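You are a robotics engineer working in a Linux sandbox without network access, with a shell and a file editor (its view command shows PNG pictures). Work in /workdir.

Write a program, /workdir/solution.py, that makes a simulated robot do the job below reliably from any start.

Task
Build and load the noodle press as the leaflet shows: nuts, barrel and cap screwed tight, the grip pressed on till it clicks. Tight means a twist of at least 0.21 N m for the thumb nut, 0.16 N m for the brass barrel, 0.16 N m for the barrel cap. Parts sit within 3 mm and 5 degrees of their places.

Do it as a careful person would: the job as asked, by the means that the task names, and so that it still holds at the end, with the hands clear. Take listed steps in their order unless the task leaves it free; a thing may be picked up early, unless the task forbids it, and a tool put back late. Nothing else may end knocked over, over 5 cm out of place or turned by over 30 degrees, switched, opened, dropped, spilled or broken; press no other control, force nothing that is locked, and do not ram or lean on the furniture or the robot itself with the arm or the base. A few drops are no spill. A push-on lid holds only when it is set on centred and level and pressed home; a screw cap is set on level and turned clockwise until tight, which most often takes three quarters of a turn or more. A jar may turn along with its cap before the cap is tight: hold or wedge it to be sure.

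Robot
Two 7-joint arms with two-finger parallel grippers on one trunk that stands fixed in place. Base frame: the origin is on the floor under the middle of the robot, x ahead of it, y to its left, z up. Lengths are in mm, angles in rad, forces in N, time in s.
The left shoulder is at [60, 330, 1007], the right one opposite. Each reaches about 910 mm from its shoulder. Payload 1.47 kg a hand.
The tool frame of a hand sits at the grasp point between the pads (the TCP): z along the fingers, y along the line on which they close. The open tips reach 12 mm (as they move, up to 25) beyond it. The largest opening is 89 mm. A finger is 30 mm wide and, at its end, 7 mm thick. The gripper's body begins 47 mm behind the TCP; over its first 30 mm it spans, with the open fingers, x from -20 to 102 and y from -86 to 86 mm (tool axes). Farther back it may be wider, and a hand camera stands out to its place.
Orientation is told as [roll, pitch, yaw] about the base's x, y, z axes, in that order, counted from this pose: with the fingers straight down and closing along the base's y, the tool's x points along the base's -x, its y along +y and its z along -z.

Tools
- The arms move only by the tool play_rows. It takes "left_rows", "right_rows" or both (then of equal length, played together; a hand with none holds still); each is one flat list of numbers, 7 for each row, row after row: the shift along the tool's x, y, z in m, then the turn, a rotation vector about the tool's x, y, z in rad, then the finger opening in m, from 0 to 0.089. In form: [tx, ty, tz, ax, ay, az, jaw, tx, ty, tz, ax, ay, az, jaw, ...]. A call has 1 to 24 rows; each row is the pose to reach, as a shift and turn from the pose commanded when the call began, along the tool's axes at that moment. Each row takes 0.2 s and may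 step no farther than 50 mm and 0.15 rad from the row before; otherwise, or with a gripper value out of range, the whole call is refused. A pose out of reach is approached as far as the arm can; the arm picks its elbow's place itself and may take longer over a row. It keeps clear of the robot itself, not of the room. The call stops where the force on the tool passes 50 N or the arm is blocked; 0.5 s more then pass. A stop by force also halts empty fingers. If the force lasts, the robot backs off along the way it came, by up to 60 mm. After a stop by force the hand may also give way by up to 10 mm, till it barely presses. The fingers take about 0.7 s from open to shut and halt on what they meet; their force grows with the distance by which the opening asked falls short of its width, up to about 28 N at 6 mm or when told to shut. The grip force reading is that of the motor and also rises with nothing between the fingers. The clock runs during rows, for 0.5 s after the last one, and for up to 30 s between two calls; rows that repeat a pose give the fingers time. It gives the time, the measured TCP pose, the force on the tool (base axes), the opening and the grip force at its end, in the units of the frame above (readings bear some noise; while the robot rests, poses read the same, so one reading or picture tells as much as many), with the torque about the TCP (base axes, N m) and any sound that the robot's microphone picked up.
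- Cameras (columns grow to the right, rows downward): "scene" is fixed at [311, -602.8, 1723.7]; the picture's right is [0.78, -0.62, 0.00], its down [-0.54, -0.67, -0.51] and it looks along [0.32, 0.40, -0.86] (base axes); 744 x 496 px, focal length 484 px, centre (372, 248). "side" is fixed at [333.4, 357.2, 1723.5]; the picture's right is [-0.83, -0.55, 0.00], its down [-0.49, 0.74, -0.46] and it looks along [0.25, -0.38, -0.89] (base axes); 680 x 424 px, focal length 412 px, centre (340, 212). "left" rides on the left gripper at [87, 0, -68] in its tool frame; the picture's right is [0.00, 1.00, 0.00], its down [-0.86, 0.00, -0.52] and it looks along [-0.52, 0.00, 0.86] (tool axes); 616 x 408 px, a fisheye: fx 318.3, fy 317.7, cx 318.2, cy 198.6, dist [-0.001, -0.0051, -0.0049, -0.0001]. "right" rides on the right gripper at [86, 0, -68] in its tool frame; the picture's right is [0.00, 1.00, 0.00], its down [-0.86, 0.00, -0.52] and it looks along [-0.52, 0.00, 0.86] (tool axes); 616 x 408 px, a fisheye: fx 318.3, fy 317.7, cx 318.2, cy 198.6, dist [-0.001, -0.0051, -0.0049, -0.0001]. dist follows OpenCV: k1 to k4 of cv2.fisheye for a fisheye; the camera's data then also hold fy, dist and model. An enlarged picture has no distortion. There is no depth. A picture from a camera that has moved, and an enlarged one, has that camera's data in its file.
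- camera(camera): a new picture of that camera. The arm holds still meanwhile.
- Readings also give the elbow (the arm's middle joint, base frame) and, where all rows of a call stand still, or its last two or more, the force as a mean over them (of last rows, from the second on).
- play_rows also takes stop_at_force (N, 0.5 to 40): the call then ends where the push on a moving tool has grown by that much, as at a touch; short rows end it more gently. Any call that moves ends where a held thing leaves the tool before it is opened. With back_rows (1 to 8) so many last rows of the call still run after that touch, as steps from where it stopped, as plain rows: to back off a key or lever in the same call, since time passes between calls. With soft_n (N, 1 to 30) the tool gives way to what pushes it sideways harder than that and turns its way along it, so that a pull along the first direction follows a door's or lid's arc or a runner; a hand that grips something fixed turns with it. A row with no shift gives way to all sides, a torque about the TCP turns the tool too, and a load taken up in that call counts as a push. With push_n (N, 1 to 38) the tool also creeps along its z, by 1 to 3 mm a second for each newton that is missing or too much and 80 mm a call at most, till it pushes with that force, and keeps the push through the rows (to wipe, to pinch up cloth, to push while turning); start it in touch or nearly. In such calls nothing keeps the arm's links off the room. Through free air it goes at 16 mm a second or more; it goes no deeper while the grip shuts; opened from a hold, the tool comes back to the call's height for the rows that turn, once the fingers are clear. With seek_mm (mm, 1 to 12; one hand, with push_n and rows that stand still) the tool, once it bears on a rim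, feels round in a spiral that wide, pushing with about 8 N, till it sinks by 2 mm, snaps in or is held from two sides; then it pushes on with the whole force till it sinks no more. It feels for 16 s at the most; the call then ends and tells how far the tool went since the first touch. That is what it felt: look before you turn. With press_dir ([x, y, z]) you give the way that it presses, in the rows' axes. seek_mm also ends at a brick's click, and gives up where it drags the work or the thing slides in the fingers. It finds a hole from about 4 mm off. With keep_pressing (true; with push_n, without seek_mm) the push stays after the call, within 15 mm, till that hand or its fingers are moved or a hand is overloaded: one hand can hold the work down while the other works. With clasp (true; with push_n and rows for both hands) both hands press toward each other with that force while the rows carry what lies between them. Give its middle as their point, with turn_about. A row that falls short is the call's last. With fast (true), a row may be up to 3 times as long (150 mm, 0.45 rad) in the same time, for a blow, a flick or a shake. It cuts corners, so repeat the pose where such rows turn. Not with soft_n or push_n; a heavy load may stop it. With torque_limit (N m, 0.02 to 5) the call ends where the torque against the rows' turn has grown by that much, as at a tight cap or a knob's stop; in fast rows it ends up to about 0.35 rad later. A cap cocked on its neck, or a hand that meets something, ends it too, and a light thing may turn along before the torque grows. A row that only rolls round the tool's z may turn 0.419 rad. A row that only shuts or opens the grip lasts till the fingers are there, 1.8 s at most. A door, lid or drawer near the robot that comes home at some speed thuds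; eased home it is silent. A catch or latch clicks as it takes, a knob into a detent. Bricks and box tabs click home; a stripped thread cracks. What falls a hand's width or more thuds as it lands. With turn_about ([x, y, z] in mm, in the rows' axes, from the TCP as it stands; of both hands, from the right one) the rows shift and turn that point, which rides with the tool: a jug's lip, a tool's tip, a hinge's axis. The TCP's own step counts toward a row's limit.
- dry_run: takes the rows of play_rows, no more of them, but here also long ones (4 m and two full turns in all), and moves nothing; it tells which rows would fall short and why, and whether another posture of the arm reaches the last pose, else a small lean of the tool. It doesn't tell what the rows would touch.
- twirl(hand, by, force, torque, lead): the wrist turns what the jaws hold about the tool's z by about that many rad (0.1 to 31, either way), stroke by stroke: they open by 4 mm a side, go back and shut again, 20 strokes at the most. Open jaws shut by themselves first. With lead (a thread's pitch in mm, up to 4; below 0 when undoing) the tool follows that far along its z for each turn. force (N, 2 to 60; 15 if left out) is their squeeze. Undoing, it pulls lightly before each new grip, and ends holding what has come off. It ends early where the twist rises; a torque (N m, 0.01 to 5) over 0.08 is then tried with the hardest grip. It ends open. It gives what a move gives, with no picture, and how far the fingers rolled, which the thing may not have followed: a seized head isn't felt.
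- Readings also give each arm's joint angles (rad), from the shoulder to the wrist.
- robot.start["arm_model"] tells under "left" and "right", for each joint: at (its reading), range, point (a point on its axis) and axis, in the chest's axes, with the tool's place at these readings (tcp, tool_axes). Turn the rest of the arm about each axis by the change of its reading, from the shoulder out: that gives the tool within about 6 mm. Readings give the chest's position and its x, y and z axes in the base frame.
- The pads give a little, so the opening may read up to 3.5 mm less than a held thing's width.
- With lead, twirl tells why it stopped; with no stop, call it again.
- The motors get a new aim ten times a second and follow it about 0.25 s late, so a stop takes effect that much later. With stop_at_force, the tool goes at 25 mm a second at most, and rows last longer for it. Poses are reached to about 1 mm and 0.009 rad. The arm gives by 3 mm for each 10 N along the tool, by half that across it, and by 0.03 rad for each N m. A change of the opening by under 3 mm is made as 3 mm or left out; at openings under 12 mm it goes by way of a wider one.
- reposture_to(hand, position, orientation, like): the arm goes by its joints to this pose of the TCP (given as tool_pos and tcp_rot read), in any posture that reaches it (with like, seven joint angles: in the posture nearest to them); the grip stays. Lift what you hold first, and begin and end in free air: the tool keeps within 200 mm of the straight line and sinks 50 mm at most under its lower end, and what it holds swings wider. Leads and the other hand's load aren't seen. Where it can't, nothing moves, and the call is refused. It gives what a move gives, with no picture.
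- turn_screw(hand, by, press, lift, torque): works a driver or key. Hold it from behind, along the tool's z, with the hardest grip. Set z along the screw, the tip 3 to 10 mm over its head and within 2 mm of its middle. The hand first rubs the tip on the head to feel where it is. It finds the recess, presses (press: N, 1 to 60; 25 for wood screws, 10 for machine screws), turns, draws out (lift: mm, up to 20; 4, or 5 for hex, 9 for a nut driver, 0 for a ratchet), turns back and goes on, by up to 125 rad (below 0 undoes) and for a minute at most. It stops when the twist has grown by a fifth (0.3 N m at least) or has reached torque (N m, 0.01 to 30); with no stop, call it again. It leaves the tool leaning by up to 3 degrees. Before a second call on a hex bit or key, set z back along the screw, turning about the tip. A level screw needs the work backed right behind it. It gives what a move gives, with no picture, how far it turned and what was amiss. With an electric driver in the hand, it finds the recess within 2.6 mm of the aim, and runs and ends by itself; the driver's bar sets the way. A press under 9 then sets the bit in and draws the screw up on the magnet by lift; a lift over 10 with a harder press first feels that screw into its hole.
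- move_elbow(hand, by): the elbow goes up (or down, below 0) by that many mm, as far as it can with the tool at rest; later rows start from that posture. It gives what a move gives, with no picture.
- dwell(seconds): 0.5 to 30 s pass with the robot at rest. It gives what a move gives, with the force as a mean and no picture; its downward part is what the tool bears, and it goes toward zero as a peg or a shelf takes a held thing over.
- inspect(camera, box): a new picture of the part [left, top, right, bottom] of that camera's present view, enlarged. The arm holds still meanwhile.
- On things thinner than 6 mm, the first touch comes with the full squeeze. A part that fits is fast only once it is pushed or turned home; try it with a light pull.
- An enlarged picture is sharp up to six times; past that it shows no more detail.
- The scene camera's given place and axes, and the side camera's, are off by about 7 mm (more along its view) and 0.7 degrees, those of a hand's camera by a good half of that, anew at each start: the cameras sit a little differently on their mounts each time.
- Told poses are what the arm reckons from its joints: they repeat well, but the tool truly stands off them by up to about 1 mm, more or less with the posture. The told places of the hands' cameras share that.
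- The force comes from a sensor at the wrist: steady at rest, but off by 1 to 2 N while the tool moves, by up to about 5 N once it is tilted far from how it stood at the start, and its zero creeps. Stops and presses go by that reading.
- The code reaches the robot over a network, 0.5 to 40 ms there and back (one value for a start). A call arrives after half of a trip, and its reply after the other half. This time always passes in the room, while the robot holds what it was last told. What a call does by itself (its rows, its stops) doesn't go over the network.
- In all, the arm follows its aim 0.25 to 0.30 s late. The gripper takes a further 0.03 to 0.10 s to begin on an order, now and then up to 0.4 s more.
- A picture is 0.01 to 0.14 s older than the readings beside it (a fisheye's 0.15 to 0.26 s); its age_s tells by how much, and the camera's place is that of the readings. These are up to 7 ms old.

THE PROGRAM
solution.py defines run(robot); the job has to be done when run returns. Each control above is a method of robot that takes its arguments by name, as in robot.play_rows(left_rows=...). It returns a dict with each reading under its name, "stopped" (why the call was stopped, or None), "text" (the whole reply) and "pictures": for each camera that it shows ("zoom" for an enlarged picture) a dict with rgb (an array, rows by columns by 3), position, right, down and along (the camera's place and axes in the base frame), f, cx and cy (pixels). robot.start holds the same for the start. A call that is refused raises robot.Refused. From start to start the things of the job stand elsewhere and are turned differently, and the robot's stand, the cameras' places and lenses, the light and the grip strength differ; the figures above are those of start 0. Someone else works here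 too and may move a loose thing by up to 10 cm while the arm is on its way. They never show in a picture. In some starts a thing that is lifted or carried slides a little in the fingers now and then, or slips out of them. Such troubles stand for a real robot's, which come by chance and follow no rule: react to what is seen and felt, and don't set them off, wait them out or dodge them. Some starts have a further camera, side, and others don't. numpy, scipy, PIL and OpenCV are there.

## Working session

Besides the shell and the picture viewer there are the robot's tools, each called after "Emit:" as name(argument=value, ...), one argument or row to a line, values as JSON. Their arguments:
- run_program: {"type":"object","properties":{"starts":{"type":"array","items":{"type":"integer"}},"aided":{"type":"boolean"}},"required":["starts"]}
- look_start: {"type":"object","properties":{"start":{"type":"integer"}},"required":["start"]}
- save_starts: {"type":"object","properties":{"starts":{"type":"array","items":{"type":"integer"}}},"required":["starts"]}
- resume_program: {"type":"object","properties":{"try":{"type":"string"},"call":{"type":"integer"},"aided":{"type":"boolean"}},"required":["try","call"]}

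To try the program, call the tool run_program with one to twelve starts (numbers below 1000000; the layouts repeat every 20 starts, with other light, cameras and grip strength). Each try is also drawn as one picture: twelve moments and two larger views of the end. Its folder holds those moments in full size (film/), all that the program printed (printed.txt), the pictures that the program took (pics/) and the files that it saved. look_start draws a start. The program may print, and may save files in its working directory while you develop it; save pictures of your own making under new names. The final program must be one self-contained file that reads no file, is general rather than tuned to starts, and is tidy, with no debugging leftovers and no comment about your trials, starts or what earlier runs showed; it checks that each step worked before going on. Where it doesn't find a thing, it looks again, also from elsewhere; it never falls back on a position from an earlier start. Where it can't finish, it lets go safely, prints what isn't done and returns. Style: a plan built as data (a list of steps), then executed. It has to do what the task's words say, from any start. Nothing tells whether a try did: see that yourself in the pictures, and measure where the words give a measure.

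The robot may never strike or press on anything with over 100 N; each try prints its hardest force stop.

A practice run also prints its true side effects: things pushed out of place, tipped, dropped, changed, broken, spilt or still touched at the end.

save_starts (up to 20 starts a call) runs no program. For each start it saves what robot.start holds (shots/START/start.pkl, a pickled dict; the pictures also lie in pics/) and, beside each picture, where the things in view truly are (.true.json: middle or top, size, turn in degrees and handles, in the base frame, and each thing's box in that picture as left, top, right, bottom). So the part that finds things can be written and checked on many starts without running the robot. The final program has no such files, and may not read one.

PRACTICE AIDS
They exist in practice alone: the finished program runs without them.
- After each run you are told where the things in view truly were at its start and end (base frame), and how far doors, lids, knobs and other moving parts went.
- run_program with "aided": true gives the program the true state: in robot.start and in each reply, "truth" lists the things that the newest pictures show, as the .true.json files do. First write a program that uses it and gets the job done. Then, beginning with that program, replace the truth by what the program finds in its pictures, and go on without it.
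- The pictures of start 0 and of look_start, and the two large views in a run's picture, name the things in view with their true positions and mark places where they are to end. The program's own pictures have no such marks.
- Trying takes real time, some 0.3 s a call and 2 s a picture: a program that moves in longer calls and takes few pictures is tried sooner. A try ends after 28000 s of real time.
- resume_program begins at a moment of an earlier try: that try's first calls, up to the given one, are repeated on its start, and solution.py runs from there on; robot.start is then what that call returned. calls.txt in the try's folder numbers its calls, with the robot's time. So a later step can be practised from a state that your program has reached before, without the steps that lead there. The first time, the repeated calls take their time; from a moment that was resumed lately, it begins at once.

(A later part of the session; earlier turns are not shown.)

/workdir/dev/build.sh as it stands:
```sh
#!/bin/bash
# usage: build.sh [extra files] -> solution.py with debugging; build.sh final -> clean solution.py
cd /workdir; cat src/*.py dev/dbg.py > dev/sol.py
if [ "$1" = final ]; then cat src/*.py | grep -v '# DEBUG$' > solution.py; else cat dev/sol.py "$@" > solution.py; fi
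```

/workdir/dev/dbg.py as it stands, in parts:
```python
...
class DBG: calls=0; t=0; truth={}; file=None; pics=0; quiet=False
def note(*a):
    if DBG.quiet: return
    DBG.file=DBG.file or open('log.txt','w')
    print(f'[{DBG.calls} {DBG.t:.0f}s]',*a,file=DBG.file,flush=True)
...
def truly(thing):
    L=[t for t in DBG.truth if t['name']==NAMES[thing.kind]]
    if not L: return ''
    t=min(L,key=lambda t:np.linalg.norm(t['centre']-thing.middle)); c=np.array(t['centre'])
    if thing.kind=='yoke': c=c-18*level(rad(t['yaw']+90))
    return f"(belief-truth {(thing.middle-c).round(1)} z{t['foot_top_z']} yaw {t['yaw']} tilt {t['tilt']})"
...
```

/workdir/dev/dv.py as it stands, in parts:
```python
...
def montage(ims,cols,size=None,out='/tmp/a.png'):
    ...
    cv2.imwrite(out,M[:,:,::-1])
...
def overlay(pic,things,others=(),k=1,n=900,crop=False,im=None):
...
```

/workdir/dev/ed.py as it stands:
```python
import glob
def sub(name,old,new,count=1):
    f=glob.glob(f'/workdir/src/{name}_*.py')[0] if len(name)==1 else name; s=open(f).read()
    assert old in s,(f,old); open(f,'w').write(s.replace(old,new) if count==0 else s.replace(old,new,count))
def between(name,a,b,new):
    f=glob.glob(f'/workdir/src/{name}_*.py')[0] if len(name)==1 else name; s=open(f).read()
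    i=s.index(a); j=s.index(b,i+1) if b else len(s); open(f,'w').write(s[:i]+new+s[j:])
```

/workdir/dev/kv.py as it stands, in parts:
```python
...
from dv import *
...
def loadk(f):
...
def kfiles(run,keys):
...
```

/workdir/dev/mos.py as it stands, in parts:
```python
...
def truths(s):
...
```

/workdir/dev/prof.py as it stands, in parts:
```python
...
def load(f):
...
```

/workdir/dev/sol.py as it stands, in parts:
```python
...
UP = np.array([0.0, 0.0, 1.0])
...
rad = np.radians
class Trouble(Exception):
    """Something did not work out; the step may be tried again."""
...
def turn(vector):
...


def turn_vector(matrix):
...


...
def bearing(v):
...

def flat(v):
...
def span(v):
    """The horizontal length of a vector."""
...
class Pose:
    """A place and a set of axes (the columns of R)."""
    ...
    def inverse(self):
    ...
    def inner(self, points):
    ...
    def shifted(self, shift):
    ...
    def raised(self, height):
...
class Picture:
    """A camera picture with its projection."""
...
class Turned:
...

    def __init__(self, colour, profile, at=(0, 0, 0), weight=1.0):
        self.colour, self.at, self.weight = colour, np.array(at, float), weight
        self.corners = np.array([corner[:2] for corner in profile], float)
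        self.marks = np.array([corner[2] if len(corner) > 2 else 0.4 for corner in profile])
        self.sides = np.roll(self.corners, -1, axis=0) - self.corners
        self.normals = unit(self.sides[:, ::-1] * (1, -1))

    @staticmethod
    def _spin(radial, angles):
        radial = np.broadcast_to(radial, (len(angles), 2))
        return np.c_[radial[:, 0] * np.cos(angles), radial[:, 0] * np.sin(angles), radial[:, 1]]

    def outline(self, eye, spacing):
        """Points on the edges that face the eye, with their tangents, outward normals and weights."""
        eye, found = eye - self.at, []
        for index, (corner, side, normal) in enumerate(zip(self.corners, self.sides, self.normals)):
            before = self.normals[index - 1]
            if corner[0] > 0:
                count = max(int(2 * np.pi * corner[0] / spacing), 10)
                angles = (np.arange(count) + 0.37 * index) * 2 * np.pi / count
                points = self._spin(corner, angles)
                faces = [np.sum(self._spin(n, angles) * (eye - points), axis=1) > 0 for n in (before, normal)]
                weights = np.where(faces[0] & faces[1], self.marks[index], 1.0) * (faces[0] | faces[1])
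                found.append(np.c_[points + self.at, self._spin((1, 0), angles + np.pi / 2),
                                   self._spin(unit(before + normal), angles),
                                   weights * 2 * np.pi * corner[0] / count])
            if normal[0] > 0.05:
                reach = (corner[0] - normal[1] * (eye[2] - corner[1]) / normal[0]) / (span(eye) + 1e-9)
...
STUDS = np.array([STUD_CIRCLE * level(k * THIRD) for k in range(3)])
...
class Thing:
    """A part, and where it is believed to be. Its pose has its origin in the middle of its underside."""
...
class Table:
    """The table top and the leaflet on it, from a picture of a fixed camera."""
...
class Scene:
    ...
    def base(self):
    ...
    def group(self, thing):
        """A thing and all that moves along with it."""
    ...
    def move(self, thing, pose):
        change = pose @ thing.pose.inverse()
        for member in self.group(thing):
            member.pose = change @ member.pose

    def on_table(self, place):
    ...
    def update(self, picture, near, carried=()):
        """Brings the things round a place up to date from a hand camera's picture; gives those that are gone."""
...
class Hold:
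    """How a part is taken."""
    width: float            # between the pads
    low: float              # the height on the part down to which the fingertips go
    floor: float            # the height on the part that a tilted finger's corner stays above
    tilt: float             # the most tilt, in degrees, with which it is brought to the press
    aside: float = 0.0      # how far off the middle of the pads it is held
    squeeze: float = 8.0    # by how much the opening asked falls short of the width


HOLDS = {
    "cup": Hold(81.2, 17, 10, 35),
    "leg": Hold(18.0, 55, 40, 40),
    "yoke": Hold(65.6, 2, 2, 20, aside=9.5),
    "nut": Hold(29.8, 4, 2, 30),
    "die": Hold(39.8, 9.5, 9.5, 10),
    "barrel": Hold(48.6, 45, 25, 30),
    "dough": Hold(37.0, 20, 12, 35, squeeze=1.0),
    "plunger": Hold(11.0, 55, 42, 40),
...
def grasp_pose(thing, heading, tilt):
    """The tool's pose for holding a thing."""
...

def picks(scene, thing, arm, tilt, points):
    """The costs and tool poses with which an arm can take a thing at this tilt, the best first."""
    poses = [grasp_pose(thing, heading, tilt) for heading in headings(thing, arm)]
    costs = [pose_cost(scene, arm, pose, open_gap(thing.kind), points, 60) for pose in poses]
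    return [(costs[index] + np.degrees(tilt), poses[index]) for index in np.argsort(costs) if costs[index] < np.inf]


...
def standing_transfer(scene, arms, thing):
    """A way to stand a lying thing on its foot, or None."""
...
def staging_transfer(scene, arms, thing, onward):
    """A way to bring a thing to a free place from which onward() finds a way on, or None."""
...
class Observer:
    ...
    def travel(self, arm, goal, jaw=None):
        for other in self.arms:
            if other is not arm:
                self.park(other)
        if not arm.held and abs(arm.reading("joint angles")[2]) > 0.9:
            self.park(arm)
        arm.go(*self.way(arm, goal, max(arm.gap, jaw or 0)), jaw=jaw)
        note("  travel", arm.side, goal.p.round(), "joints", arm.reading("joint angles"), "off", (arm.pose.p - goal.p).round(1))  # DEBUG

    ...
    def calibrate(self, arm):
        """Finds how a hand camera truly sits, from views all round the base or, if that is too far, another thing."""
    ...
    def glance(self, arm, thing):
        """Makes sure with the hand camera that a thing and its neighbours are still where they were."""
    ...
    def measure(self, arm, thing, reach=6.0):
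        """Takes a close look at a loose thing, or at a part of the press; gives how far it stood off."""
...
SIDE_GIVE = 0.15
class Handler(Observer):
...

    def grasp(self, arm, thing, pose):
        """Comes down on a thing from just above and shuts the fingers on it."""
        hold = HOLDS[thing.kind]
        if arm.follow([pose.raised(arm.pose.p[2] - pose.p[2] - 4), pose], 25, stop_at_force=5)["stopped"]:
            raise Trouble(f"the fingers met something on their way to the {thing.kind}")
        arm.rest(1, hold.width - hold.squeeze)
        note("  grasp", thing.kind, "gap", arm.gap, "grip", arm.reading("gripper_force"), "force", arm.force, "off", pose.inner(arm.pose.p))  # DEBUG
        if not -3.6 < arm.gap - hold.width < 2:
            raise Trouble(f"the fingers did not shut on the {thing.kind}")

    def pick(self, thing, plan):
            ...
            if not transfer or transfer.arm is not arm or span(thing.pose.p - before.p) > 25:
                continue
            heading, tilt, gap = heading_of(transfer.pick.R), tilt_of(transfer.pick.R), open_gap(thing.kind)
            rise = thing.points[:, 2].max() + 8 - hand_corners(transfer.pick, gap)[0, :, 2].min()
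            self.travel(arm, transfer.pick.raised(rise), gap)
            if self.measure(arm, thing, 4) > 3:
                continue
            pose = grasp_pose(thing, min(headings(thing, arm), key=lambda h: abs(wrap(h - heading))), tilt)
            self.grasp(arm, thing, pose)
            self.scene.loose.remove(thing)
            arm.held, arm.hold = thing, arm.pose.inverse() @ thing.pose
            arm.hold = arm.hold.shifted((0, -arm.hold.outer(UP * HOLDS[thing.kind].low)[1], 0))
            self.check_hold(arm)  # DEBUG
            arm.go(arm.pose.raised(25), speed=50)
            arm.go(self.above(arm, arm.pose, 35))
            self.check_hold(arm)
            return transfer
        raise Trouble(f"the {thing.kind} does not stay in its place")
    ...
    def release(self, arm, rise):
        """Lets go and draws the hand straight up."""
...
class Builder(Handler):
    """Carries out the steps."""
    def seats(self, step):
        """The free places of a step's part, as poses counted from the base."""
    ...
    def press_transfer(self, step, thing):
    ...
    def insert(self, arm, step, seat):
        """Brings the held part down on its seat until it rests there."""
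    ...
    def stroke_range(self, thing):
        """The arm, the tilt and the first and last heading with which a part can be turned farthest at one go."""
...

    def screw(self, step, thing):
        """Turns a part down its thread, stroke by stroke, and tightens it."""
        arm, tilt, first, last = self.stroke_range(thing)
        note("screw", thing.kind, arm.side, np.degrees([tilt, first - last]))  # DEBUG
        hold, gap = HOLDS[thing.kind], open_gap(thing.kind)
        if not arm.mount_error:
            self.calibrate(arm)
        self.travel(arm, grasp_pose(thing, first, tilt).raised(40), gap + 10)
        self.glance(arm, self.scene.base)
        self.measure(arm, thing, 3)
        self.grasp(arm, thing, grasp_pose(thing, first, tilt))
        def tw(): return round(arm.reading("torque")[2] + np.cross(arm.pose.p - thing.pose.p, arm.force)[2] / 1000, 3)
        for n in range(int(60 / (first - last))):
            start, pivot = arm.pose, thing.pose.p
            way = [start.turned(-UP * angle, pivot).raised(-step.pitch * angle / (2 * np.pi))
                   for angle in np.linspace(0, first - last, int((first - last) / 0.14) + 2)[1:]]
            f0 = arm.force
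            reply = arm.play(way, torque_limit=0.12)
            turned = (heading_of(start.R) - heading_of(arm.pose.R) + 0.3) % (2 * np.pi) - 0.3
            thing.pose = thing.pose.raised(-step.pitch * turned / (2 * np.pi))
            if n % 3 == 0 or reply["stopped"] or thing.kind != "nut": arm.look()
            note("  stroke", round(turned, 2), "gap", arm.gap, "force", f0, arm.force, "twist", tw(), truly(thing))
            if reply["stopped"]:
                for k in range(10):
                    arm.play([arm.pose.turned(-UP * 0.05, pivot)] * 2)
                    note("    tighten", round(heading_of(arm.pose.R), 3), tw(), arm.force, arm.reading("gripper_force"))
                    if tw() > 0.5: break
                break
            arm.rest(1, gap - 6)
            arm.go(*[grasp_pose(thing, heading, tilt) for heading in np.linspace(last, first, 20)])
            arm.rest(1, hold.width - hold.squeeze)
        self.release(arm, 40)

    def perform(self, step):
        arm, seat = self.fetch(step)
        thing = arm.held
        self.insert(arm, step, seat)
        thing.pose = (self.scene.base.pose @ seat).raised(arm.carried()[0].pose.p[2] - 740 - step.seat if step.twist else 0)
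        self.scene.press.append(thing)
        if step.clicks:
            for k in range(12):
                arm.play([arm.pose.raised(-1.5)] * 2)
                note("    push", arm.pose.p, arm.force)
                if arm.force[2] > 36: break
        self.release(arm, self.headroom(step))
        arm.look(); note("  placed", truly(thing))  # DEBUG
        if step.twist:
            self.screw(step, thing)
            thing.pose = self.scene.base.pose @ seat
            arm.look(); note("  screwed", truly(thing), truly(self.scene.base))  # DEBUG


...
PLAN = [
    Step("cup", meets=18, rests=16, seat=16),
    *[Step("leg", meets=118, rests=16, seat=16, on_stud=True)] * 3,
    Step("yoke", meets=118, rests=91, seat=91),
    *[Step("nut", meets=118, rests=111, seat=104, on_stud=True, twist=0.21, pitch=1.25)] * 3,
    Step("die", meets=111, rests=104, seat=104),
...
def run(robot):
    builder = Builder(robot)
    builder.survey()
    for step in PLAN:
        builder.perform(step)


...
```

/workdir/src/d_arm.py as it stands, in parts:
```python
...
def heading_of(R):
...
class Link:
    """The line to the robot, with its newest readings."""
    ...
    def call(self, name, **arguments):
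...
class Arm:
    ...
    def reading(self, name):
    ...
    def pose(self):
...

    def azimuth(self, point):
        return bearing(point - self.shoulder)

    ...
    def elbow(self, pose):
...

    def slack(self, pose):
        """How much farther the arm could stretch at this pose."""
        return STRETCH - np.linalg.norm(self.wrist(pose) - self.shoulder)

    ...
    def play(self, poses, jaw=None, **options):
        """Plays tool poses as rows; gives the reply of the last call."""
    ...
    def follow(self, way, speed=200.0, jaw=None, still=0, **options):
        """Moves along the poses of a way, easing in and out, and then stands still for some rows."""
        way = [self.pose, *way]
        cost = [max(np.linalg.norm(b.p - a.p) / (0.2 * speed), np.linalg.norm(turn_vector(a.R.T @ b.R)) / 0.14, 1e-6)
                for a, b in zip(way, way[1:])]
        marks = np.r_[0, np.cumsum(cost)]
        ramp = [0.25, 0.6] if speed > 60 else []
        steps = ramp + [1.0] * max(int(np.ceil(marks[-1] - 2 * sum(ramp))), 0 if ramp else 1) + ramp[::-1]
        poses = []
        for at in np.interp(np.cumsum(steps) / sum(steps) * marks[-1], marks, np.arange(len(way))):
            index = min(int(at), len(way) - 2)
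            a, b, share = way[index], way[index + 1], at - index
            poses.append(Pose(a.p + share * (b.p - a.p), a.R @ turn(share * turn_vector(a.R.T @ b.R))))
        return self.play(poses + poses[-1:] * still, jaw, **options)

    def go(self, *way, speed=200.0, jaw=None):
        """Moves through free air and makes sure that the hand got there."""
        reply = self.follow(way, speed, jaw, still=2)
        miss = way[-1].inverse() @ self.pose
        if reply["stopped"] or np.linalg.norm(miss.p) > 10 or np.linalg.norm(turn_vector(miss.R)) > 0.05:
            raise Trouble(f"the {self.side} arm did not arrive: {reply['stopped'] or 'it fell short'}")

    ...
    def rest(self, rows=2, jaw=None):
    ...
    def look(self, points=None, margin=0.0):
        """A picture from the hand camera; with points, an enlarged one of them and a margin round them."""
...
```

```bash
cd /workdir; grep -h "calibrated" runs/010_*/log.txt | cut -c1-250; grep "rests at\|host\|^.*screw \|placed" runs/010_start7/log.txt | cut -c1-130 | head -40; echo; grep "stroke\|tighten" runs/010_start17/log.txt | head -18 | cut -c1-170; echo;  grep "stroke\|tighten" runs/010_start7/log.txt | tail -14 | cut -c1-170; echo; tail -22 runs/010_start17/log.txt | cut -c1-190
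```

```text
[28 58s] calibrated right on base [-2.31  4.94  3.24] [ 0.22 -0.1   0.22] miss 0.26 z 740.0 (belief-truth [-0.1  1.  -0. ] z[740.0, 858.0] yaw -138.0 tilt 0) [ 0.1 -0.2  0.1] [0.1 0.  0. ] [0.1 0.2 0.3] [-0.1 -0.1  0.3] [ 0.2  0.3 -0.2] [-0.2  0.1 -0
[39 70s] calibrated right on base [ 1.84  1.33 -3.61] [0.32 0.18 0.42] miss 0.36 z 740.0 (belief-truth [-0.3  2.1  0. ] z[740.0, 858.0] yaw -1.0 tilt 0) [ 0.2  0.3 -0.1] [ 0.  -0.1 -0.1] [ 0.4 -0.6 -0.1] [-0.4  0.6  0.3] [-0.2  0.1  0.2] [ 0.2 -0.3  
[29 68s] calibrated right on base [ 1.98 -1.69 -6.5 ] [0.22 0.11 0.24] miss 0.27 z 739.5 (belief-truth [ 0.   1.5 -0.5] z[740.0, 858.0] yaw -96.0 tilt 0) [-0.1  0.  -0. ] [-0.2  0.2 -0.3] [-0.1 -0.1 -0.4] [ 0.1 -0.3  0. ] [-0.  -0.2  0.4] [ 0. -0. -0
[71 140s] calibrated left on yoke [ 1.57 -2.68 -4.85] [-0.09 -0.01 -0.54] miss 0.26 z 739.3 (belief-truth [-0.1  0.2 -0.7] z[740.0, 760.0] yaw 90.0 tilt 0) [0.  0.1 0.3] [-0.1 -0.3 -0.6] [0.4 0.1 0. ] [-0.1  0.  -0.2] [-0.2 -0.2  0.7] [ 0.  -0.3  0.6
[49 102s]   rests at [-0.37 -0.62 15.8 ] short -0.2
[52 106s]   placed (belief-truth [-0.8 -0.5 -0.4] z[756.0, 787.0] yaw 109.0 tilt 0)
[90 176s]   host tip [ 0.38 -0.14] 0.69
[100 193s]   rests at [71.28 -0.23 16.1 ] short 0.1
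[103 197s]   placed (belief-truth [-0.4  0.1  0.5] z[756.0, 831.0] yaw -103.0 tilt 0)
[119 215s]   host tip [ 0.14 -0.22] 0.85
[127 231s]   rests at [-37.06  62.05  15.82] short -0.2
[130 235s]   placed (belief-truth [-0.3  0.1  0.5] z[756.0, 831.0] yaw -102.0 tilt 0)
[146 254s]   host tip [-0.01 -0.03] 0.9
[154 268s]   rests at [-36.63 -62.08  17.88] short 1.9
[157 272s]   placed (belief-truth [-0.1  0.4  0.5] z[756.0, 831.0] yaw -99.0 tilt 0)
[178 301s]   rests at [-0.71  0.16 90.83] short -0.2
[181 304s]   placed (belief-truth [ 0.2 -0.1 -0. ] z[831.0, 851.0] yaw 25.0 tilt 0)
[200 336s]   host tip [-0.33 -0.01] 0.81
[208 349s]   rests at [-36.23  62.28 115.8 ] short 4.8
[211 352s]   placed (belief-truth [0.7 2.1 4.8] z[851.0, 867.0] yaw 19.0 tilt 0)
[211 352s] screw nut right [  0. 280.]
[309 600s]   host tip [ 0.32 -0.39] 0.76
[315 611s]   rests at [ 71.59   0.05 111.2 ] short 0.2
[318 614s]   placed (belief-truth [0.2 0.7 0.2] z[851.0, 867.0] yaw 51.0 tilt 0)
[318 614s] screw nut right [  0. 280.]
[408 831s]   host tip [-0.06 -0.03] 0.85
[415 844s]   rests at [-37.41 -62.82 111.08] short 0.1
[418 848s]   placed (belief-truth [-0.1  2.   0.1] z[851.0, 867.0] yaw 146.0 tilt 0)
[418 848s] screw nut right [ 20. 100.]
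[563 1144s]   host yoke [-0.75 -0.53] 0.43
[570 1156s]   rests at [ -0.56  -1.32 101.17] short 8.4
[573 1160s]   placed (belief-truth [-1.   0.4 -5. ] z[844.0, 860.0] yaw 99.0 tilt 0)

[195 306s]   stroke 4.89 gap 28.1 force [-0.2  0.4  0.2] [ 3.2 -1.2  0.5] twist 0.032 (belief-truth [0.2 0.8 0.8] z[850.0, 866.0] yaw 49.0 tilt 0)
[201 327s]   stroke 4.89 gap 28.1 force [-0.4  0.3  0.4] [0.8 2.8 1.8] twist 0.032 (belief-truth [0.2 0.8 0.9] z[849.0, 866.0] yaw 138.0 tilt 0)
[207 346s]   stroke 4.89 gap 28.1 force [0.8 1.5 0.3] [4.  1.  1.1] twist 0.031 (belief-truth [ 0.2  0.8 -0.1] z[849.0, 865.0] yaw -132.0 tilt 0)
[214 366s]   stroke 4.88 gap 28.1 force [-0.3  0.7  0.5] [ 1.8 -2.4  2. ] twist 0.017 (belief-truth [ 0.2  0.8 -0.1] z[848.0, 864.0] yaw -42.0 tilt 0)
[220 387s]   stroke 4.89 gap 27.8 force [-0.6  0.4  0.3] [ 4.6 -1.9  0.7] twist 0.037 (belief-truth [ 0.2  0.8 -0.1] z[847.0, 863.0] yaw 48.0 tilt 0)
[226 407s]   stroke 4.89 gap 28.1 force [-0.2  0.7  0.6] [ 2.5 -1.7  0.3] twist 0.028 (belief-truth [ 0.2  0.8 -0. ] z[846.0, 862.0] yaw 138.0 tilt 0)
[233 427s]   stroke 4.89 gap 28.1 force [-0.5  0.8  0.3] [ 4.  -2.8  0.4] twist 0.026 (belief-truth [ 0.2  0.8 -0. ] z[845.0, 861.0] yaw -132.0 tilt 0)
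[240 448s]   stroke 4.55 gap 27.8 force [-1.1 -1.6  0.3] [-0.5  0.6  0.5] twist -0.069 (belief-truth [0.2 0.8 0.1] z[844.0, 860.0] yaw -23.0 tilt 0)
[241 449s]     tighten 3.886 0.14 [-1.4  0.2  0.4] 15.4
[242 450s]     tighten 3.838 0.18 [0.4 0.2 0.5] 15.2
[243 451s]     tighten 3.786 0.27 [0.5 0.3 0.1] 15.6
[244 452s]     tighten 3.742 0.191 [-0.4  0.6  0.4] 15.6
[245 452s]     tighten 3.69 0.181 [-0.3  0.6  0.5] 14.5
[246 453s]     tighten 3.646 0.37 [-0.1  0.2  0.5] 15.4
[247 454s]     tighten 3.594 0.17 [0.  0.  0.1] 16.4
[248 455s]     tighten 3.547 0.26 [0.2 0.2 0.6] 17.2
[249 457s]     tighten 3.489 0.231 [-0.4  0.7  0.2] 16.1
[250 458s]     tighten 3.444 0.19 [-0.2  0.1  0.2] 15.7

[520 1084s]   stroke 1.75 gap 27.6 force [-6.1  0.7  1.2] [-8.3 -2.2  1.3] twist 0.02 (belief-truth [ 1.8  1.  -2. ] z[845.0, 861.0] yaw 38.0 tilt 0)
[524 1095s]   stroke 1.75 gap 27.6 force [-6.9  0.2  1.3] [-4.4 -2.8  1.5] twist 0.04 (belief-truth [ 1.8  1.  -1.3] z[844.0, 860.0] yaw -53.0 tilt 0)
[529 1105s]   stroke 1.75 gap 29.1 force [-4.8  0.7  0.7] [-5.  -1.7  0.8] twist 0.024 (belief-truth [ 1.8  1.  -1.6] z[844.0, 860.0] yaw -151.0 tilt 0)
[534 1114s]   stroke 1.03 gap 30.1 force [-2.9  1.7  1.1] [1.  2.5 0.1] twist -0.16 (belief-truth [ 1.8  1.  -1.9] z[844.0, 860.0] yaw 147.0 tilt 0)
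[535 1115s]     tighten 0.167 0.16 [-0.1  0.2  0.2] 27.1
[536 1116s]     tighten 0.118 0.13 [ 0.3 -0.3 -0.2] 27.2
[537 1117s]     tighten 0.068 0.09 [ 0.4 -0.1  0. ] 27.3
[538 1118s]     tighten 0.012 0.051 [ 0.9 -0.4 -0.2] 27.1
[539 1119s]     tighten -0.037 0.112 [ 1.6 -0.1 -0.3] 26.5
[540 1120s]     tighten -0.087 0.132 [ 1.6 -0.5 -0.1] 26.1
[541 1121s]     tighten -0.138 0.05 [ 0.2 -0.4  0.2] 25.0
[542 1122s]     tighten -0.196 -0.066 [ 3.3 -0.3 -0.3] 23.4
[543 1124s]     tighten -0.242 -0.029 [-0.8 -2.1  0.3] 17.0
[544 1124s]     tighten -0.28 0.261 [ 0.5 -0.9 -0.2] 16.7

[477 932s]   hold barrel gap 48.5 ahead/across/up [ 0.08 -0.59  0.28] turn [0.05 0.04] q 0.55 (belief-truth [0.3 1.3 0.4] z[796.0, 857.0] yaw -178.0 tilt 94)
[479 936s]   lower: above 4.0 aside [ 0.58 -0.12] push [-0.4 -0.2  0.8]
[481 940s] pick barrel right cost 55 swing, tilt [-0. 55.]
[485 955s]   travel right [ 546. -293.  869.] joints [-1.48 -0.42  1.65  2.5   2.73  0.39 -2.36] off [-0.1  0.5 -0.2]
[486 955s]   update rack [-1.6  0.4] 0.88
[486 955s]   update barrel [-0.4  3.3] 0.66
[487 955s]   measure barrel [ 0.1 -0.4] 0.56 (belief-truth [-1.1  0.9 -0.5] z[733.0, 800.0] yaw 130.0 tilt 94)
[491 973s]   travel right [ 546. -290.  828.] joints [-1.66 -0.52  1.85  2.52  2.8   0.52 -2.35] off [-1.5 -0.4 -0.3]
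[492 973s]   measure barrel [-0.   0.2] 0.55 (belief-truth [-1.1  1.1 -0.5] z[733.0, 800.0] yaw 130.0 tilt 94)
[494 977s]   grasp barrel gap 48.8 grip 21.4 force [-1.2  1.3  1.1] off [-0.15  0.5  -0.1 ]
[495 977s]   hold barrel gap 48.8 ahead/across/up [-0.12 -0.26 -0.51] turn [-2.31  0.23] q 0.61 (belief-truth [-1.   0.5  0.5] z[733.0, 800.0] yaw 129.0 tilt 94)
[498 981s]   hold barrel gap 48.8 ahead/across/up [-0.56 -0.03 -0.64] turn [-1.11  0.17] q 0.72 (belief-truth [-0.8  0.4 -0.3] z[793.0, 860.0] yaw 128.0 tilt 94)
[499 985s]   travel right [ 563. -292.  851.] joints [-2.64 -1.    2.36  1.11  0.48  1.92 -0.31] off [-0.5 -0.3 -0.3]
[500 985s]   hold barrel gap 48.8 ahead/across/up [-0.18 -0.79 -0.31] turn [-1.11 -0.89] q 0.68 (belief-truth [ 0.7 -0.2  0.2] z[799.0, 875.0] yaw 10.0 tilt 1)
[502 988s]   lower: above 7.3 aside [0.36 0.12] push [-0.3  0.2  0.2]
[503 990s]   lower: above 4.5 aside [ 0.46 -0.08] push [-0.4 -0.2  0.5]
[505 993s] pick barrel right cost 0 swing, tilt [0. 0.]
[508 1002s]    > reposture_to 
[510 1010s]   travel right [ 559. -292.  908.] joints [-0.7   0.24  0.82  2.01 -0.21  0.98  0.15] off [ 0.1 -0.4  0.4]
[511 1010s]   update base [ 0.9 -1.8] 0.36
[511 1010s]   update barrel [-0.2  0.5] 0.35
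[511 1010s]   gone barrel
```

```bash
cd /workdir; tail -24 runs/010_start7/log.txt | grep -v update | cut -c1-170; cat > dev/e8.py <<'E'
def run(robot):
    L=Link(robot); side='right'
    def rd(n): return np.array(L.readings[f'{side}_{n}'],float)
    def nut():
        r=L.call('camera',camera=side); t=min([t for t in r['truth'] if t['name']=='thumb nut'],key=lambda t:span(t['centre']-rd('tool_pos'))); b=[t for t in r['truth'] if t['name']=='press base']
        return {k:v for k,v in t.items() if k not in('name','size','box','tilt','foot_top_z')},b and b[0]['yaw']
    def show(tag,r): print(tag,'yaw',round(np.degrees(rd('tcp_rot')[2]),1),'gap',rd('finger_gap'),'grip',rd('gripper_force'),'tq',rd('torque')[2],nut(),(r['stopped'] or '')[:90],[l for l in r['text'].split('\n') if 'sound' in l or 'rolled' in l])
    print(nut(),[k for k in robot.start if not k.startswith(('left','right'))])
    show('back',L.call('play_rows',right_rows=[0,0,0,0,0,0,0.042]))
    L.call('play_rows',right_rows=sum([[0,0,0,0,0,-0.4*k,0.042] for k in range(1,9)],[]))
    show('shut',L.call('play_rows',right_rows=[0]*7))
    for lim in (0.1,0.15,0.2,0.25,0.3,0.35,0.4,0.5):
        show(lim,L.call('play_rows',right_rows=sum([[0,0,0,0,0,0.04*k,0] for k in range(1,13)],[]),torque_limit=lim))
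    for lim in (0.3,0.4,0.5,0.7,1.0):
        show(f'twirl {lim}',L.call('twirl',hand=side,by=1.5,force=60,torque=lim,lead=1.25))
E
dev/build.sh dev/e8.py
```

```text
[547 1127s] pick die right cost 0 swing, tilt [0. 0.]
[548 1131s]   travel right [ 589. -276.  873.] joints [ 0.18  0.31 -0.09  1.93  0.04  0.92 -0.02] off [-0.3  0.6  0.3]
[550 1131s]   measure die [-0.8 -0. ] 0.59 (belief-truth [-0.   2.1  0. ] z[740.0, 756.0] yaw 76.0 tilt 0)
[551 1134s]   travel right [ 589. -277.  785.] joints [ 0.17  0.46 -0.07  1.99  0.05  0.69 -0.04] off [-0.4  0.6 -0.1]
[552 1134s]   measure die [ 0.1 -0.4] 0.69 (belief-truth [0.1 1.8 0. ] z[740.0, 756.0] yaw 76.0 tilt 0)
[554 1137s]   grasp die gap 40.0 grip 27.7 force [ 0.7 -0.1  0.2] off [-0.24  0.26 -0.21]
[555 1137s]   hold die gap 40.0 ahead/across/up [-0.19 -1.2  -0.35] turn [-0.18 -0.11] q 0.74 (belief-truth [ 1.1  0.6 -0. ] z[740.0, 756.0] yaw 77.0 tilt 0)
[558 1141s]   hold die gap 40.0 ahead/across/up [-0.54 -1.05 -0.17] turn [-0.23 -0.17] q 0.86 (belief-truth [ 0.7  0.8 -0.5] z[800.0, 816.0] yaw 77.0 tilt 0)
[559 1144s]   travel right [671. -63. 917.] joints [ 0.38  0.77  0.06  1.07 -0.05  1.31 -0.06] off [-0.5  0.  -0.6]
[560 1144s]   hold die gap 40.0 ahead/across/up [ 0.08 -1.02  0.07] turn [-0.16 -0.45] q 0.81 (belief-truth [ 1.   1.  -0.8] z[883.0, 900.0] yaw 99.0 tilt 0)
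[562 1144s]   press [-0.29 -0.1 ] 0.16 22.3 (belief-truth [ 0.   1.4 -0.8] z[740.0, 858.0] yaw -98.0 tilt 0)
[563 1144s]   host yoke [-0.75 -0.53] 0.43
[568 1154s]   lower: above 12.6 aside [2.01 0.6 ] push [ 1.3  0.2 -2.4]
[569 1155s]   lower: above 12.6 aside [1.91 0.4 ] push [ 1.6  0.4 -1.9]
[570 1156s]   lower: above 12.4 aside [0.06 0.14] push [3.3 1.2 0.9]
[570 1156s]   rests at [ -0.56  -1.32 101.17] short 8.4
[573 1160s]   placed (belief-truth [-1.   0.4 -5. ] z[844.0, 860.0] yaw 99.0 tilt 0)
```

Emit:
resume_program(
  try="010_start17",
  call=240,
  aided=true,
)

```text
start 17: the program ran to its end; ended at 534 s after 32 calls; force stops 0; side effects: none; picture: runs/011_start17/film.png
truly, at the start (base frame, mm): press base middle [477.0, -507.0, 799.0], turned -138.0 degrees; catching cup middle [608.0, -611.0, 756.0], turned 139.0 degrees; press yoke middle [663.0, -354.0, 750.0], turned -84.0 degrees; press leg middle [741.0, -168.0, 787.0], turned -155.0 degrees; press leg middle [762.0, -214.0, 787.0], turned -155.0 degrees; press leg middle [783.0, -259.0, 787.0], turned -155.0 degrees; noodle die middle [332.0, -626.0, 748.0], turned -155.0 degrees; dough roll middle [271.0, -701.0, 757.0], turned -19.0 degrees; press plunger middle [360.0, -431.0, 783.0], turned -49.0 degrees; thumb nut middle [505.0, -311.0, 748.0], turned -8.0 degrees; thumb nut middle [572.0, -243.0, 748.0], turned -12.0 degrees; thumb nut middle [624.0, -197.0, 748.0], turned 44.0 degrees; brass barrel middle [152.0, -777.0, 767.0], turned 34.0 degrees; barrel cap middle [503.0, -713.0, 748.0], turned -24.0 degrees; plunger grip middle [236.0, -634.0, 755.0], turned 48.0 degrees
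truly, at the end (base frame, mm): press base middle [477.0, -507.0, 799.0], turned -138.0 degrees; catching cup middle [478.0, -506.0, 772.0], turned 11.0 degrees; press yoke middle [490.0, -520.0, 841.0], turned -138.0 degrees; press leg middle [406.0, -521.0, 793.0], turned -144.0 degrees; press leg middle [526.0, -560.0, 793.0], turned -146.0 degrees; press leg middle [499.0, -439.0, 793.0], turned -176.0 degrees; noodle die middle [332.0, -626.0, 748.0], turned -155.0 degrees; dough roll middle [271.0, -701.0, 757.0], turned -19.0 degrees; press plunger middle [360.0, -431.0, 783.0], turned -49.0 degrees; thumb nut middle [499.0, -438.0, 852.0], turned -52.0 degrees; thumb nut middle [572.0, -243.0, 748.0], turned -12.0 degrees; thumb nut middle [624.0, -197.0, 748.0], turned 44.0 degrees; brass barrel middle [152.0, -777.0, 767.0], turned 34.0 degrees; barrel cap middle [503.0, -713.0, 748.0], turned -24.0 degrees; plunger grip middle [236.0, -634.0, 755.0], turned 48.0 degrees; peg board middle [762.0, -213.0, 754.0], turned -155.0 degrees
entre': [499.0, -438.0, 852.0], 'yaw': -23.0}, -138.0)  []
shut yaw -131.4 gap 28.5 grip 27.1 tq -0.06 ({'centre': [499.0, -438.0, 852.0], 'yaw': -23.0}, -138.0)  []
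0.1 yaw -134.7 gap 28.1 grip 27.0 tq -0.12 ({'centre': [499.0, -438.0, 852.0], 'yaw': -24.0}, -138.0) stopped in row 3 (right hand): the torque grew by the amount asked; the commanded pose is  []
0.15 yaw -135.8 gap 28.1 grip 26.5 tq -0.06 ({'centre': [499.0, -438.0, 852.0], 'yaw': -25.0}, -138.0) stopped in row 3 (right hand): the torque grew by the amount asked; the commanded pose is  []
0.2 yaw -138.7 gap 28.1 grip 27.1 tq -0.14 ({'centre': [499.0, -438.0, 852.0], 'yaw': -28.0}, -138.0) stopped in row 3 (right hand): the torque grew by the amount asked; the commanded pose is  []
0.25 yaw -141.5 gap 28.1 grip 27.3 tq -0.2 ({'centre': [499.0, -438.0, 852.0], 'yaw': -30.0}, -138.0) stopped in row 3 (right hand): the torque grew by the amount asked; the commanded pose is  []
0.3 yaw -145.2 gap 27.8 grip 27.1 tq -0.27 ({'centre': [499.0, -438.0, 852.0], 'yaw': -33.0}, -138.0) stopped in row 3 (right hand): the torque grew by the amount asked; the commanded pose is  []
0.35 yaw -147.9 gap 27.8 grip 26.6 tq -0.31 ({'centre': [499.0, -438.0, 852.0], 'yaw': -36.0}, -138.0) stopped in row 3 (right hand): the torque grew by the amount asked; the commanded pose is  []
0.4 yaw -150.5 gap 27.8 grip 26.9 tq -0.13 ({'centre': [499.0, -438.0, 852.0], 'yaw': -38.0}, -138.0) stopped in row 3 (right hand): the torque grew by the amount asked; the commanded pose is  []
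0.5 yaw -155.6 gap 27.8 grip 27.1 tq 0.14 ({'centre': [499.0, -438.0, 852.0], 'yaw': -43.0}, -138.0) stopped in row 4 (right hand): the torque grew by the amount asked; the commanded pose is  []
twirl 0.3 yaw -157.0 gap 42.2 grip 0.1 tq -0.01 ({'centre': [499.0, -438.0, 852.0], 'yaw': -45.0}, -138.0) the twist at the wrist rose to the torque asked for ['fingers rolled: 0.017']
twirl 0.4 yaw -163.2 gap 42.2 grip 0.0 tq 0.0 ({'centre': [499.0, -438.0, 852.0], 'yaw': -50.0}, -138.0) the twist at the wrist rose to the torque asked for ['fingers rolled: 0.017']
twirl 0.5 yaw 111.9 gap 41.4 grip 0.2 tq -0.01 ({'centre': [499.0, -438.0, 852.0], 'yaw': -52.0}, -138.0)  ['fingers rolled: 1.501']
twirl 0.7 yaw 26.3 gap 43.3 grip 0.0 tq -0.01 ({'centre': [499.0, -438.0, 852.0], 'yaw': -52.0}, -138.0)  ['fingers rolled: 1.501']
twirl 1.0 yaw 60.3 gap 44.0 grip 0.0 tq -0.02 ({'centre': [499.0, -438.0, 852.0], 'yaw': -52.0}, -138.0)  ['fingers rolled: 1.501']
```

```bash
cd /workdir; python - <<'E'
s=open('dev/e8.py').read()
s=s[:s.index("    for lim in (0.1")]+'''    for k in range(22):
        r=L.call('play_rows',right_rows=[0,0,0,0,0,0.035,0]); tq=[-rd('torque')[2]]
        for j in range(3): L.call('dwell',seconds=0.5); tq.append(-rd('torque')[2])
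        print(round(np.degrees(rd('tcp_rot')[2]),1),nut()[0]['yaw'],np.array(tq),[l for l in r['text'].split('\\n') if not l.startswith(('left','right','time','chest'))] or '')
'''
open('dev/e8.py','w').write(s)
E
dev/build.sh dev/e8.py
```

```text
(no output)
```

Emit:
resume_program(
  try="010_start17",
  call=240,
  aided=true,
)

```text
start 17: the program ran to its end; ended at 536 s after 116 calls; force stops 0; side effects: press nut0 is still touched; picture: runs/012_start17/film.png
truly, at the start (base frame, mm): press base middle [477.0, -507.0, 799.0], turned -138.0 degrees; catching cup middle [608.0, -611.0, 756.0], turned 139.0 degrees; press yoke middle [663.0, -354.0, 750.0], turned -84.0 degrees; press leg middle [741.0, -168.0, 787.0], turned -155.0 degrees; press leg middle [762.0, -214.0, 787.0], turned -155.0 degrees; press leg middle [783.0, -259.0, 787.0], turned -155.0 degrees; noodle die middle [332.0, -626.0, 748.0], turned -155.0 degrees; dough roll middle [271.0, -701.0, 757.0], turned -19.0 degrees; press plunger middle [360.0, -431.0, 783.0], turned -49.0 degrees; thumb nut middle [505.0, -311.0, 748.0], turned -8.0 degrees; thumb nut middle [572.0, -243.0, 748.0], turned -12.0 degrees; thumb nut middle [624.0, -197.0, 748.0], turned 44.0 degrees; brass barrel middle [152.0, -777.0, 767.0], turned 34.0 degrees; barrel cap middle [503.0, -713.0, 748.0], turned -24.0 degrees; plunger grip middle [236.0, -634.0, 755.0], turned 48.0 degrees
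truly, at the end (base frame, mm): press base middle [477.0, -507.0, 799.0], turned -138.0 degrees; catching cup middle [478.0, -506.0, 772.0], turned 11.0 degrees; press yoke middle [490.0, -520.0, 841.0], turned -138.0 degrees; press leg middle [406.0, -521.0, 793.0], turned -144.0 degrees; press leg middle [526.0, -561.0, 793.0], turned -146.0 degrees; press leg middle [499.0, -439.0, 793.0], turned -176.0 degrees; noodle die middle [332.0, -626.0, 748.0], turned -155.0 degrees; dough roll middle [271.0, -701.0, 757.0], turned -19.0 degrees; press plunger middle [360.0, -431.0, 783.0], turned -49.0 degrees; thumb nut middle [499.0, -438.0, 852.0], turned -52.0 degrees; thumb nut middle [572.0, -243.0, 748.0], turned -12.0 degrees; thumb nut middle [624.0, -197.0, 748.0], turned 44.0 degrees; brass barrel middle [152.0, -777.0, 767.0], turned 34.0 degrees; barrel cap middle [503.0, -713.0, 748.0], turned -24.0 degrees; plunger grip middle [236.0, -634.0, 755.0], turned 48.0 degrees; peg board middle [762.0, -213.0, 754.0], turned -155.0 degrees
({'centre': [499.0, -438.0, 852.0], 'yaw': -23.0}, -138.0) ['stopped', 'text', 'time_s', 'chest position', 'chest axes', 'taken', 'truth', 'pictures', 'arm_model']
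back yaw 45.3 gap 42.5 grip 0.0 tq -0.01 ({'centre': [499.0, -438.0, 852.0], 'yaw': -23.0}, -138.0)  []
shut yaw -131.4 gap 28.5 grip 26.7 tq -0.03 ({'centre': [499.0, -438.0, 852.0], 'yaw': -23.0}, -138.0)  []
-133.2 -22.0 [ 0.03 -0.    0.09  0.04] 
-135.4 -24.0 [-0.08 -0.02  0.1   0.04] 
-137.5 -26.0 [-0.2  -0.08  0.03  0.02] 
-139.2 -27.0 [-0.21 -0.   -0.13 -0.05] 
-141.2 -29.0 [-0.11 -0.    0.02 -0.09] 
-143.1 -31.0 [-0.24 -0.22 -0.17 -0.05] 
-145.1 -33.0 [-0.1  -0.17 -0.15 -0.15] 
-147.1 -34.0 [-0.15 -0.24 -0.24  0.04] 
-149.3 -36.0 [-0.36 -0.02 -0.28 -0.02] 
-151.1 -38.0 [-0.4  -0.18 -0.31 -0.3 ] 
-153.1 -40.0 [-0.41 -0.33 -0.14 -0.17] 
-155.1 -41.0 [-0.37 -0.08 -0.01 -0.32] 
-157.0 -43.0 [-0.5  -0.22 -0.16 -0.31] 
-158.9 -45.0 [-0.41 -0.42 -0.03 -0.3 ] 
-161.0 -47.0 [-0.37 -0.43 -0.05 -0.35] 
-163.0 -48.0 [-0.57 -0.44 -0.06 -0.09] 
-165.1 -50.0 [-0.55 -0.48 -0.14 -0.32] 
-167.0 -51.0 [-0.54 -0.15 -0.39 -0.3 ] 
-169.2 -51.0 [-0.51 -0.39 -0.11 -0.33] 
-171.4 -51.0 [-0.48 -0.16 -0.28 -0.08] 
-173.4 -52.0 [-0.45 -0.36 -0.12 -0.27] 
-175.4 -52.0 [-0.39 -0.39 -0.31 -0.3 ]
```

```bash
cd /workdir/dev; python - <<'E'
from ed import *
import kv
p,a,b,t=kv.loadk(kv.kfiles('010_start7',['562'])[0]); print('det of base axes',kv.np.linalg.det(a[0].pose.R))
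sub('g','''        change = pose @ thing.pose.inverse()
        for member in self.group(thing):
            member.pose = change @ member.pose
''','''        pivot, vector = thing.pose.p, turn_vector(pose.R @ thing.pose.R.T)
        for member in self.group(thing):
            member.pose = member.pose.turned(vector, pivot).shifted(pose.p - pivot)
''')
sub('h','''    squeeze: float = 8.0    # by how much the opening asked falls short of the width
''','''    jaw: float = 0.0        # the opening asked for; soft things are only just touched
''')
sub('h','squeeze=1.0','jaw=36.0')
sub('j','hold.width - hold.squeeze','hold.jaw')
sub('i','''        if not arm.held and abs(arm.reading("joint angles")[2]) > 0.9:
''','''        if not arm.held and span(goal.p - arm.pose.p) > 100 and arm.contorted():
''')
sub('d','''    def slack(self''','''    def contorted(self):
        """Whether the arm has drifted far from its plain posture, with the elbow on top."""
        joints = self.reading("joint angles")
        return np.linalg.norm(self.reading("elbow") - self.elbow(self.pose)) > 170 or max(abs(joints[[0, 2, 4]])) > 2.0

    def slack(self''')
sub('d','np.linalg.norm(turn_vector(a.R.T @ b.R)) / 0.14, 1e-6)','np.linalg.norm(turn_vector(a.R.T @ b.R)) / sweep_of_row, 1e-6)')
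sub('d','''        way = [self.pose, *way]
''','''        way, sweep_of_row = [self.pose, *way], 0.35 if options.get("fast") else 0.14
''')
sub('d','''    def go(self, *way, speed=200.0, jaw=None):''','''    def go(self, *way, speed=200.0, jaw=None, **options):''')
sub('d','still=2)','still=2, **options)')
sub('d','''    def azimuth(self''','''    def twist(self, point):
        """The torque on the tool about the vertical through a point."""
        return self.reading("torque")[2] + np.cross(self.pose.p - point, self.force)[2] / 1000

    def azimuth(self''')
between('k','    def screw(','    def perform','''    def screw(self, step, thing):
        """Turns a part down its thread, stroke by stroke, and tightens it."""
        arm, tilt, first, last = self.stroke_range(thing)
        note("screw", thing.kind, arm.side, np.degrees([tilt, first - last]))  # DEBUG
        gap, pivot = HOLDS[thing.kind].width + 12, thing.pose.p
        if not arm.mount_error:
            self.calibrate(arm)
        self.travel(arm, grasp_pose(thing, first, tilt).raised(40), gap + 16)
        self.glance(arm, self.scene.base)
        self.measure(arm, thing, 3)
        self.approach(arm, thing, grasp_pose(thing, first, tilt))
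        turned, twists = 0.0, []
        while turned < 1.3 * (step.rests - step.seat + 1) / step.pitch * 2 * np.pi + 8:
            pivot, free = thing.pose.p, arm.force
            zero = arm.twist(pivot)
            self.shut(arm, thing)
            start, angle, push = arm.pose, 0.0, arm.force - free

            def along(angle):
                return start.turned(-UP * angle, pivot).raised(-step.pitch * angle / (2 * np.pi))

            while angle < first - last - 0.08:
                if len(twists) == 0 or len(twists) > 5 and max(twists[-5:]) < 0.1:
                    angles = np.linspace(angle, first - last, int((first - last - angle) / 0.13) + 2)[1:]
                    twists = [0.0] if arm.play([along(a) for a in angles], torque_limit=0.12)["stopped"] else []
                else:
                    arm.play([along(angle + 0.04)])
                    twists.append(arm.twist(pivot) - zero)
                angle = (heading_of(start.R) - heading_of(arm.pose.R) + 0.5) % (2 * np.pi) - 0.5
                if sum(twist > 1.7 * step.twist for twist in twists[-3:]) > 1:
                    note("  tight after", round(turned + angle, 1), np.array(twists))  # DEBUG
                    return self.release(arm, 40)
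            turned += angle
            thing.kind == "nut" or arm.look()  # DEBUG
            note("  stroke", round(turned, 1), "gap", arm.gap, "push", push, arm.force - free, "twist", round(arm.twist(pivot) - zero, 2), np.array(twists), "" if thing.kind == "nut" else truly(thing))  # DEBUG
            sunk = min(step.pitch * angle / (2 * np.pi), pivot[2] - self.scene.base.pose.p[2] - step.seat)
            thing.pose = thing.pose.shifted(0.4 * SIDE_GIVE * flat(push + arm.force - free)).raised(-sunk)
            arm.rest(1, gap)
            arm.go(*[grasp_pose(thing, heading, tilt) for heading in np.linspace(last, first, 20)], fast=True)
        raise Trouble(f"the {thing.kind} does not get tight")

''')
between('j','    def grasp(','    def pick','''    @staticmethod
    def approach(arm, thing, pose):
        """Comes down from just above with the open fingers on either side of a thing."""
        if arm.follow([pose.raised(arm.pose.p[2] - pose.p[2] - 4), pose], 25, stop_at_force=5)["stopped"]:
            raise Trouble(f"the fingers met something on their way to the {thing.kind}")

    @staticmethod
    def shut(arm, thing):
        arm.rest(1, HOLDS[thing.kind].jaw)
        if not -3.6 < arm.gap - HOLDS[thing.kind].width < 2:
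            raise Trouble(f"the fingers did not shut on the {thing.kind}")

''')
sub('j','''            self.grasp(arm, thing, pose)
''','''            self.approach(arm, thing, pose)
            self.shut(arm, thing)
            note("  grasp", thing.kind, "gap", arm.gap, "grip", arm.reading("gripper_force"), "force", arm.force, "off", pose.inner(arm.pose.p))  # DEBUG
''')
sub('l','''        builder.perform(step)
''','''        checkpoint(builder)  # DEBUG
        builder.perform(step)
''')
open('/workdir/dev/dbg.py','a').write('''def checkpoint(B):
    S=B.scene; P=lambda p:p and (p.p,p.R)
    pickle.dump((S.table.__dict__|{'leaflet':P(S.table.leaflet)},[[(t.kind,t.pose.p,t.pose.R) for t in L] for L in(S.press,S.loose)],[P(a.mount_error) for a in B.arms],DBG.calls),open(f'state{len(S.press)-1:02d}_{DBG.calls}.pkl','wb'))
    note('==== step',len(S.press)-1)
def restore(robot,blob):
    T,(press,loose),errs,DBG.calls=pickle.loads(blob); B=Builder(robot); S=B.scene
    S.table.__dict__.update(T|{'leaflet':T['leaflet'] and Pose(*T['leaflet'])})
    S.press,S.loose=[[Thing(k,Pose(p,R)) for k,p,R in L] for L in(press,loose)]
    for a,e in zip(B.arms,errs): a.mount_error=e and Pose(*e)
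    return B
''')
E
cd ..; cat > dev/resume.sh <<'E'
#!/bin/bash
# usage: resume.sh statefile [script with def go(B)]
cd /workdir; { echo "BLOB=__import__('base64').b64decode('$(base64 -w0 $1)')"; if [ -n "$2" ]; then cat $2; else printf 'def go(B):\n    for step in PLAN[len(B.scene.press)-1:]: checkpoint(B); B.perform(step)\n'; fi; printf 'def run(robot): go(restore(robot,BLOB))\n'; } > /tmp/res.py; dev/build.sh /tmp/res.py; python -c "import solution"; ls $1
E
chmod +x dev/resume.sh; dev/build.sh; cat > /tmp/f2.py <<'E'
import sys; sys.path.insert(0,'/workdir/dev')
from kv import *
from fitprof import tune
p,things,_,tr=loadk(kfiles('010_start17',['511'])[0])
T=Table(Picture(pickle.load(open('/workdir/shots/17/start.pkl','rb'))['pictures']['scene']))
b=things[0]; b.pose=Pose(np.array([477.,-506,740]),turn(UP*bearing(b.pose.R[:,0]))); press=[b]
for s in PLAN[:9]: press.append(Thing(s.kind,b.pose@Pose(UP*s.seat+(STUDS[sum(x.kind==s.kind for x in press)] if s.on_stud else 0))))
pickle.dump((T.__dict__|{'leaflet':(T.leaflet.p,T.leaflet.R)},[[(t.kind,t.pose.p,t.pose.R) for t in L] for L in(press,things[10:])],[(np.array([-2.31,4.94,3.24]),turn(rad([0.22,-0.1,0.22]))),None],511),open('/tmp/st17.pkl','wb'))
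ims=[]
for k in ('511','500'):
    p,a,_,_=loadk(kfiles('010_start17',[k])[0]); f=[t for t in a if t.kind=='barrel']; ims+=[overlay(p,f,k=3,crop=True,n=500)]
p,a,b,_=loadk(kfiles('010_start17',['host'])[-1]); ims.append(overlay(p,a,b,k=2))
montage(ims,3,500)
# planning cases
class Rb: pass
from mos import truths
for s,kind in [(7,'barrel'),(4,'cup')]:
    r=Rb(); r.start=pickle.load(open(f'/workdir/shots/{s}/start.pkl','rb')); B=Builder(r); S=B.scene; th=truths(s); S.press=th[:1]; S.loose=th[1:]
    for st in PLAN:
        t=[t for t in S.loose if t.kind==st.kind][0]
        if st.kind==kind: break
        S.loose.remove(t); t.pose=S.base.pose@B.seats(st)[0]; S.press.append(t)
    plan=(lambda:standing_transfer(S,B.arms,t)) if kind=='barrel' else (lambda:B.press_transfer(st,t))
    t0=time.time(); a=plan(); b=staging_transfer(S,B.arms,t,plan); print(s,a and a.cost,b and (b.cost,b.goal.p),time.time()-t0)
E
OMP_NUM_THREADS=1 python /tmp/f2.py
```

```text
det of base axes 1.0145967924008306
7 None None 0.2507925033569336
4 None (37.727674132477375, array([ 631.37, -605.16,  740.  ])) 0.6884722709655762
```

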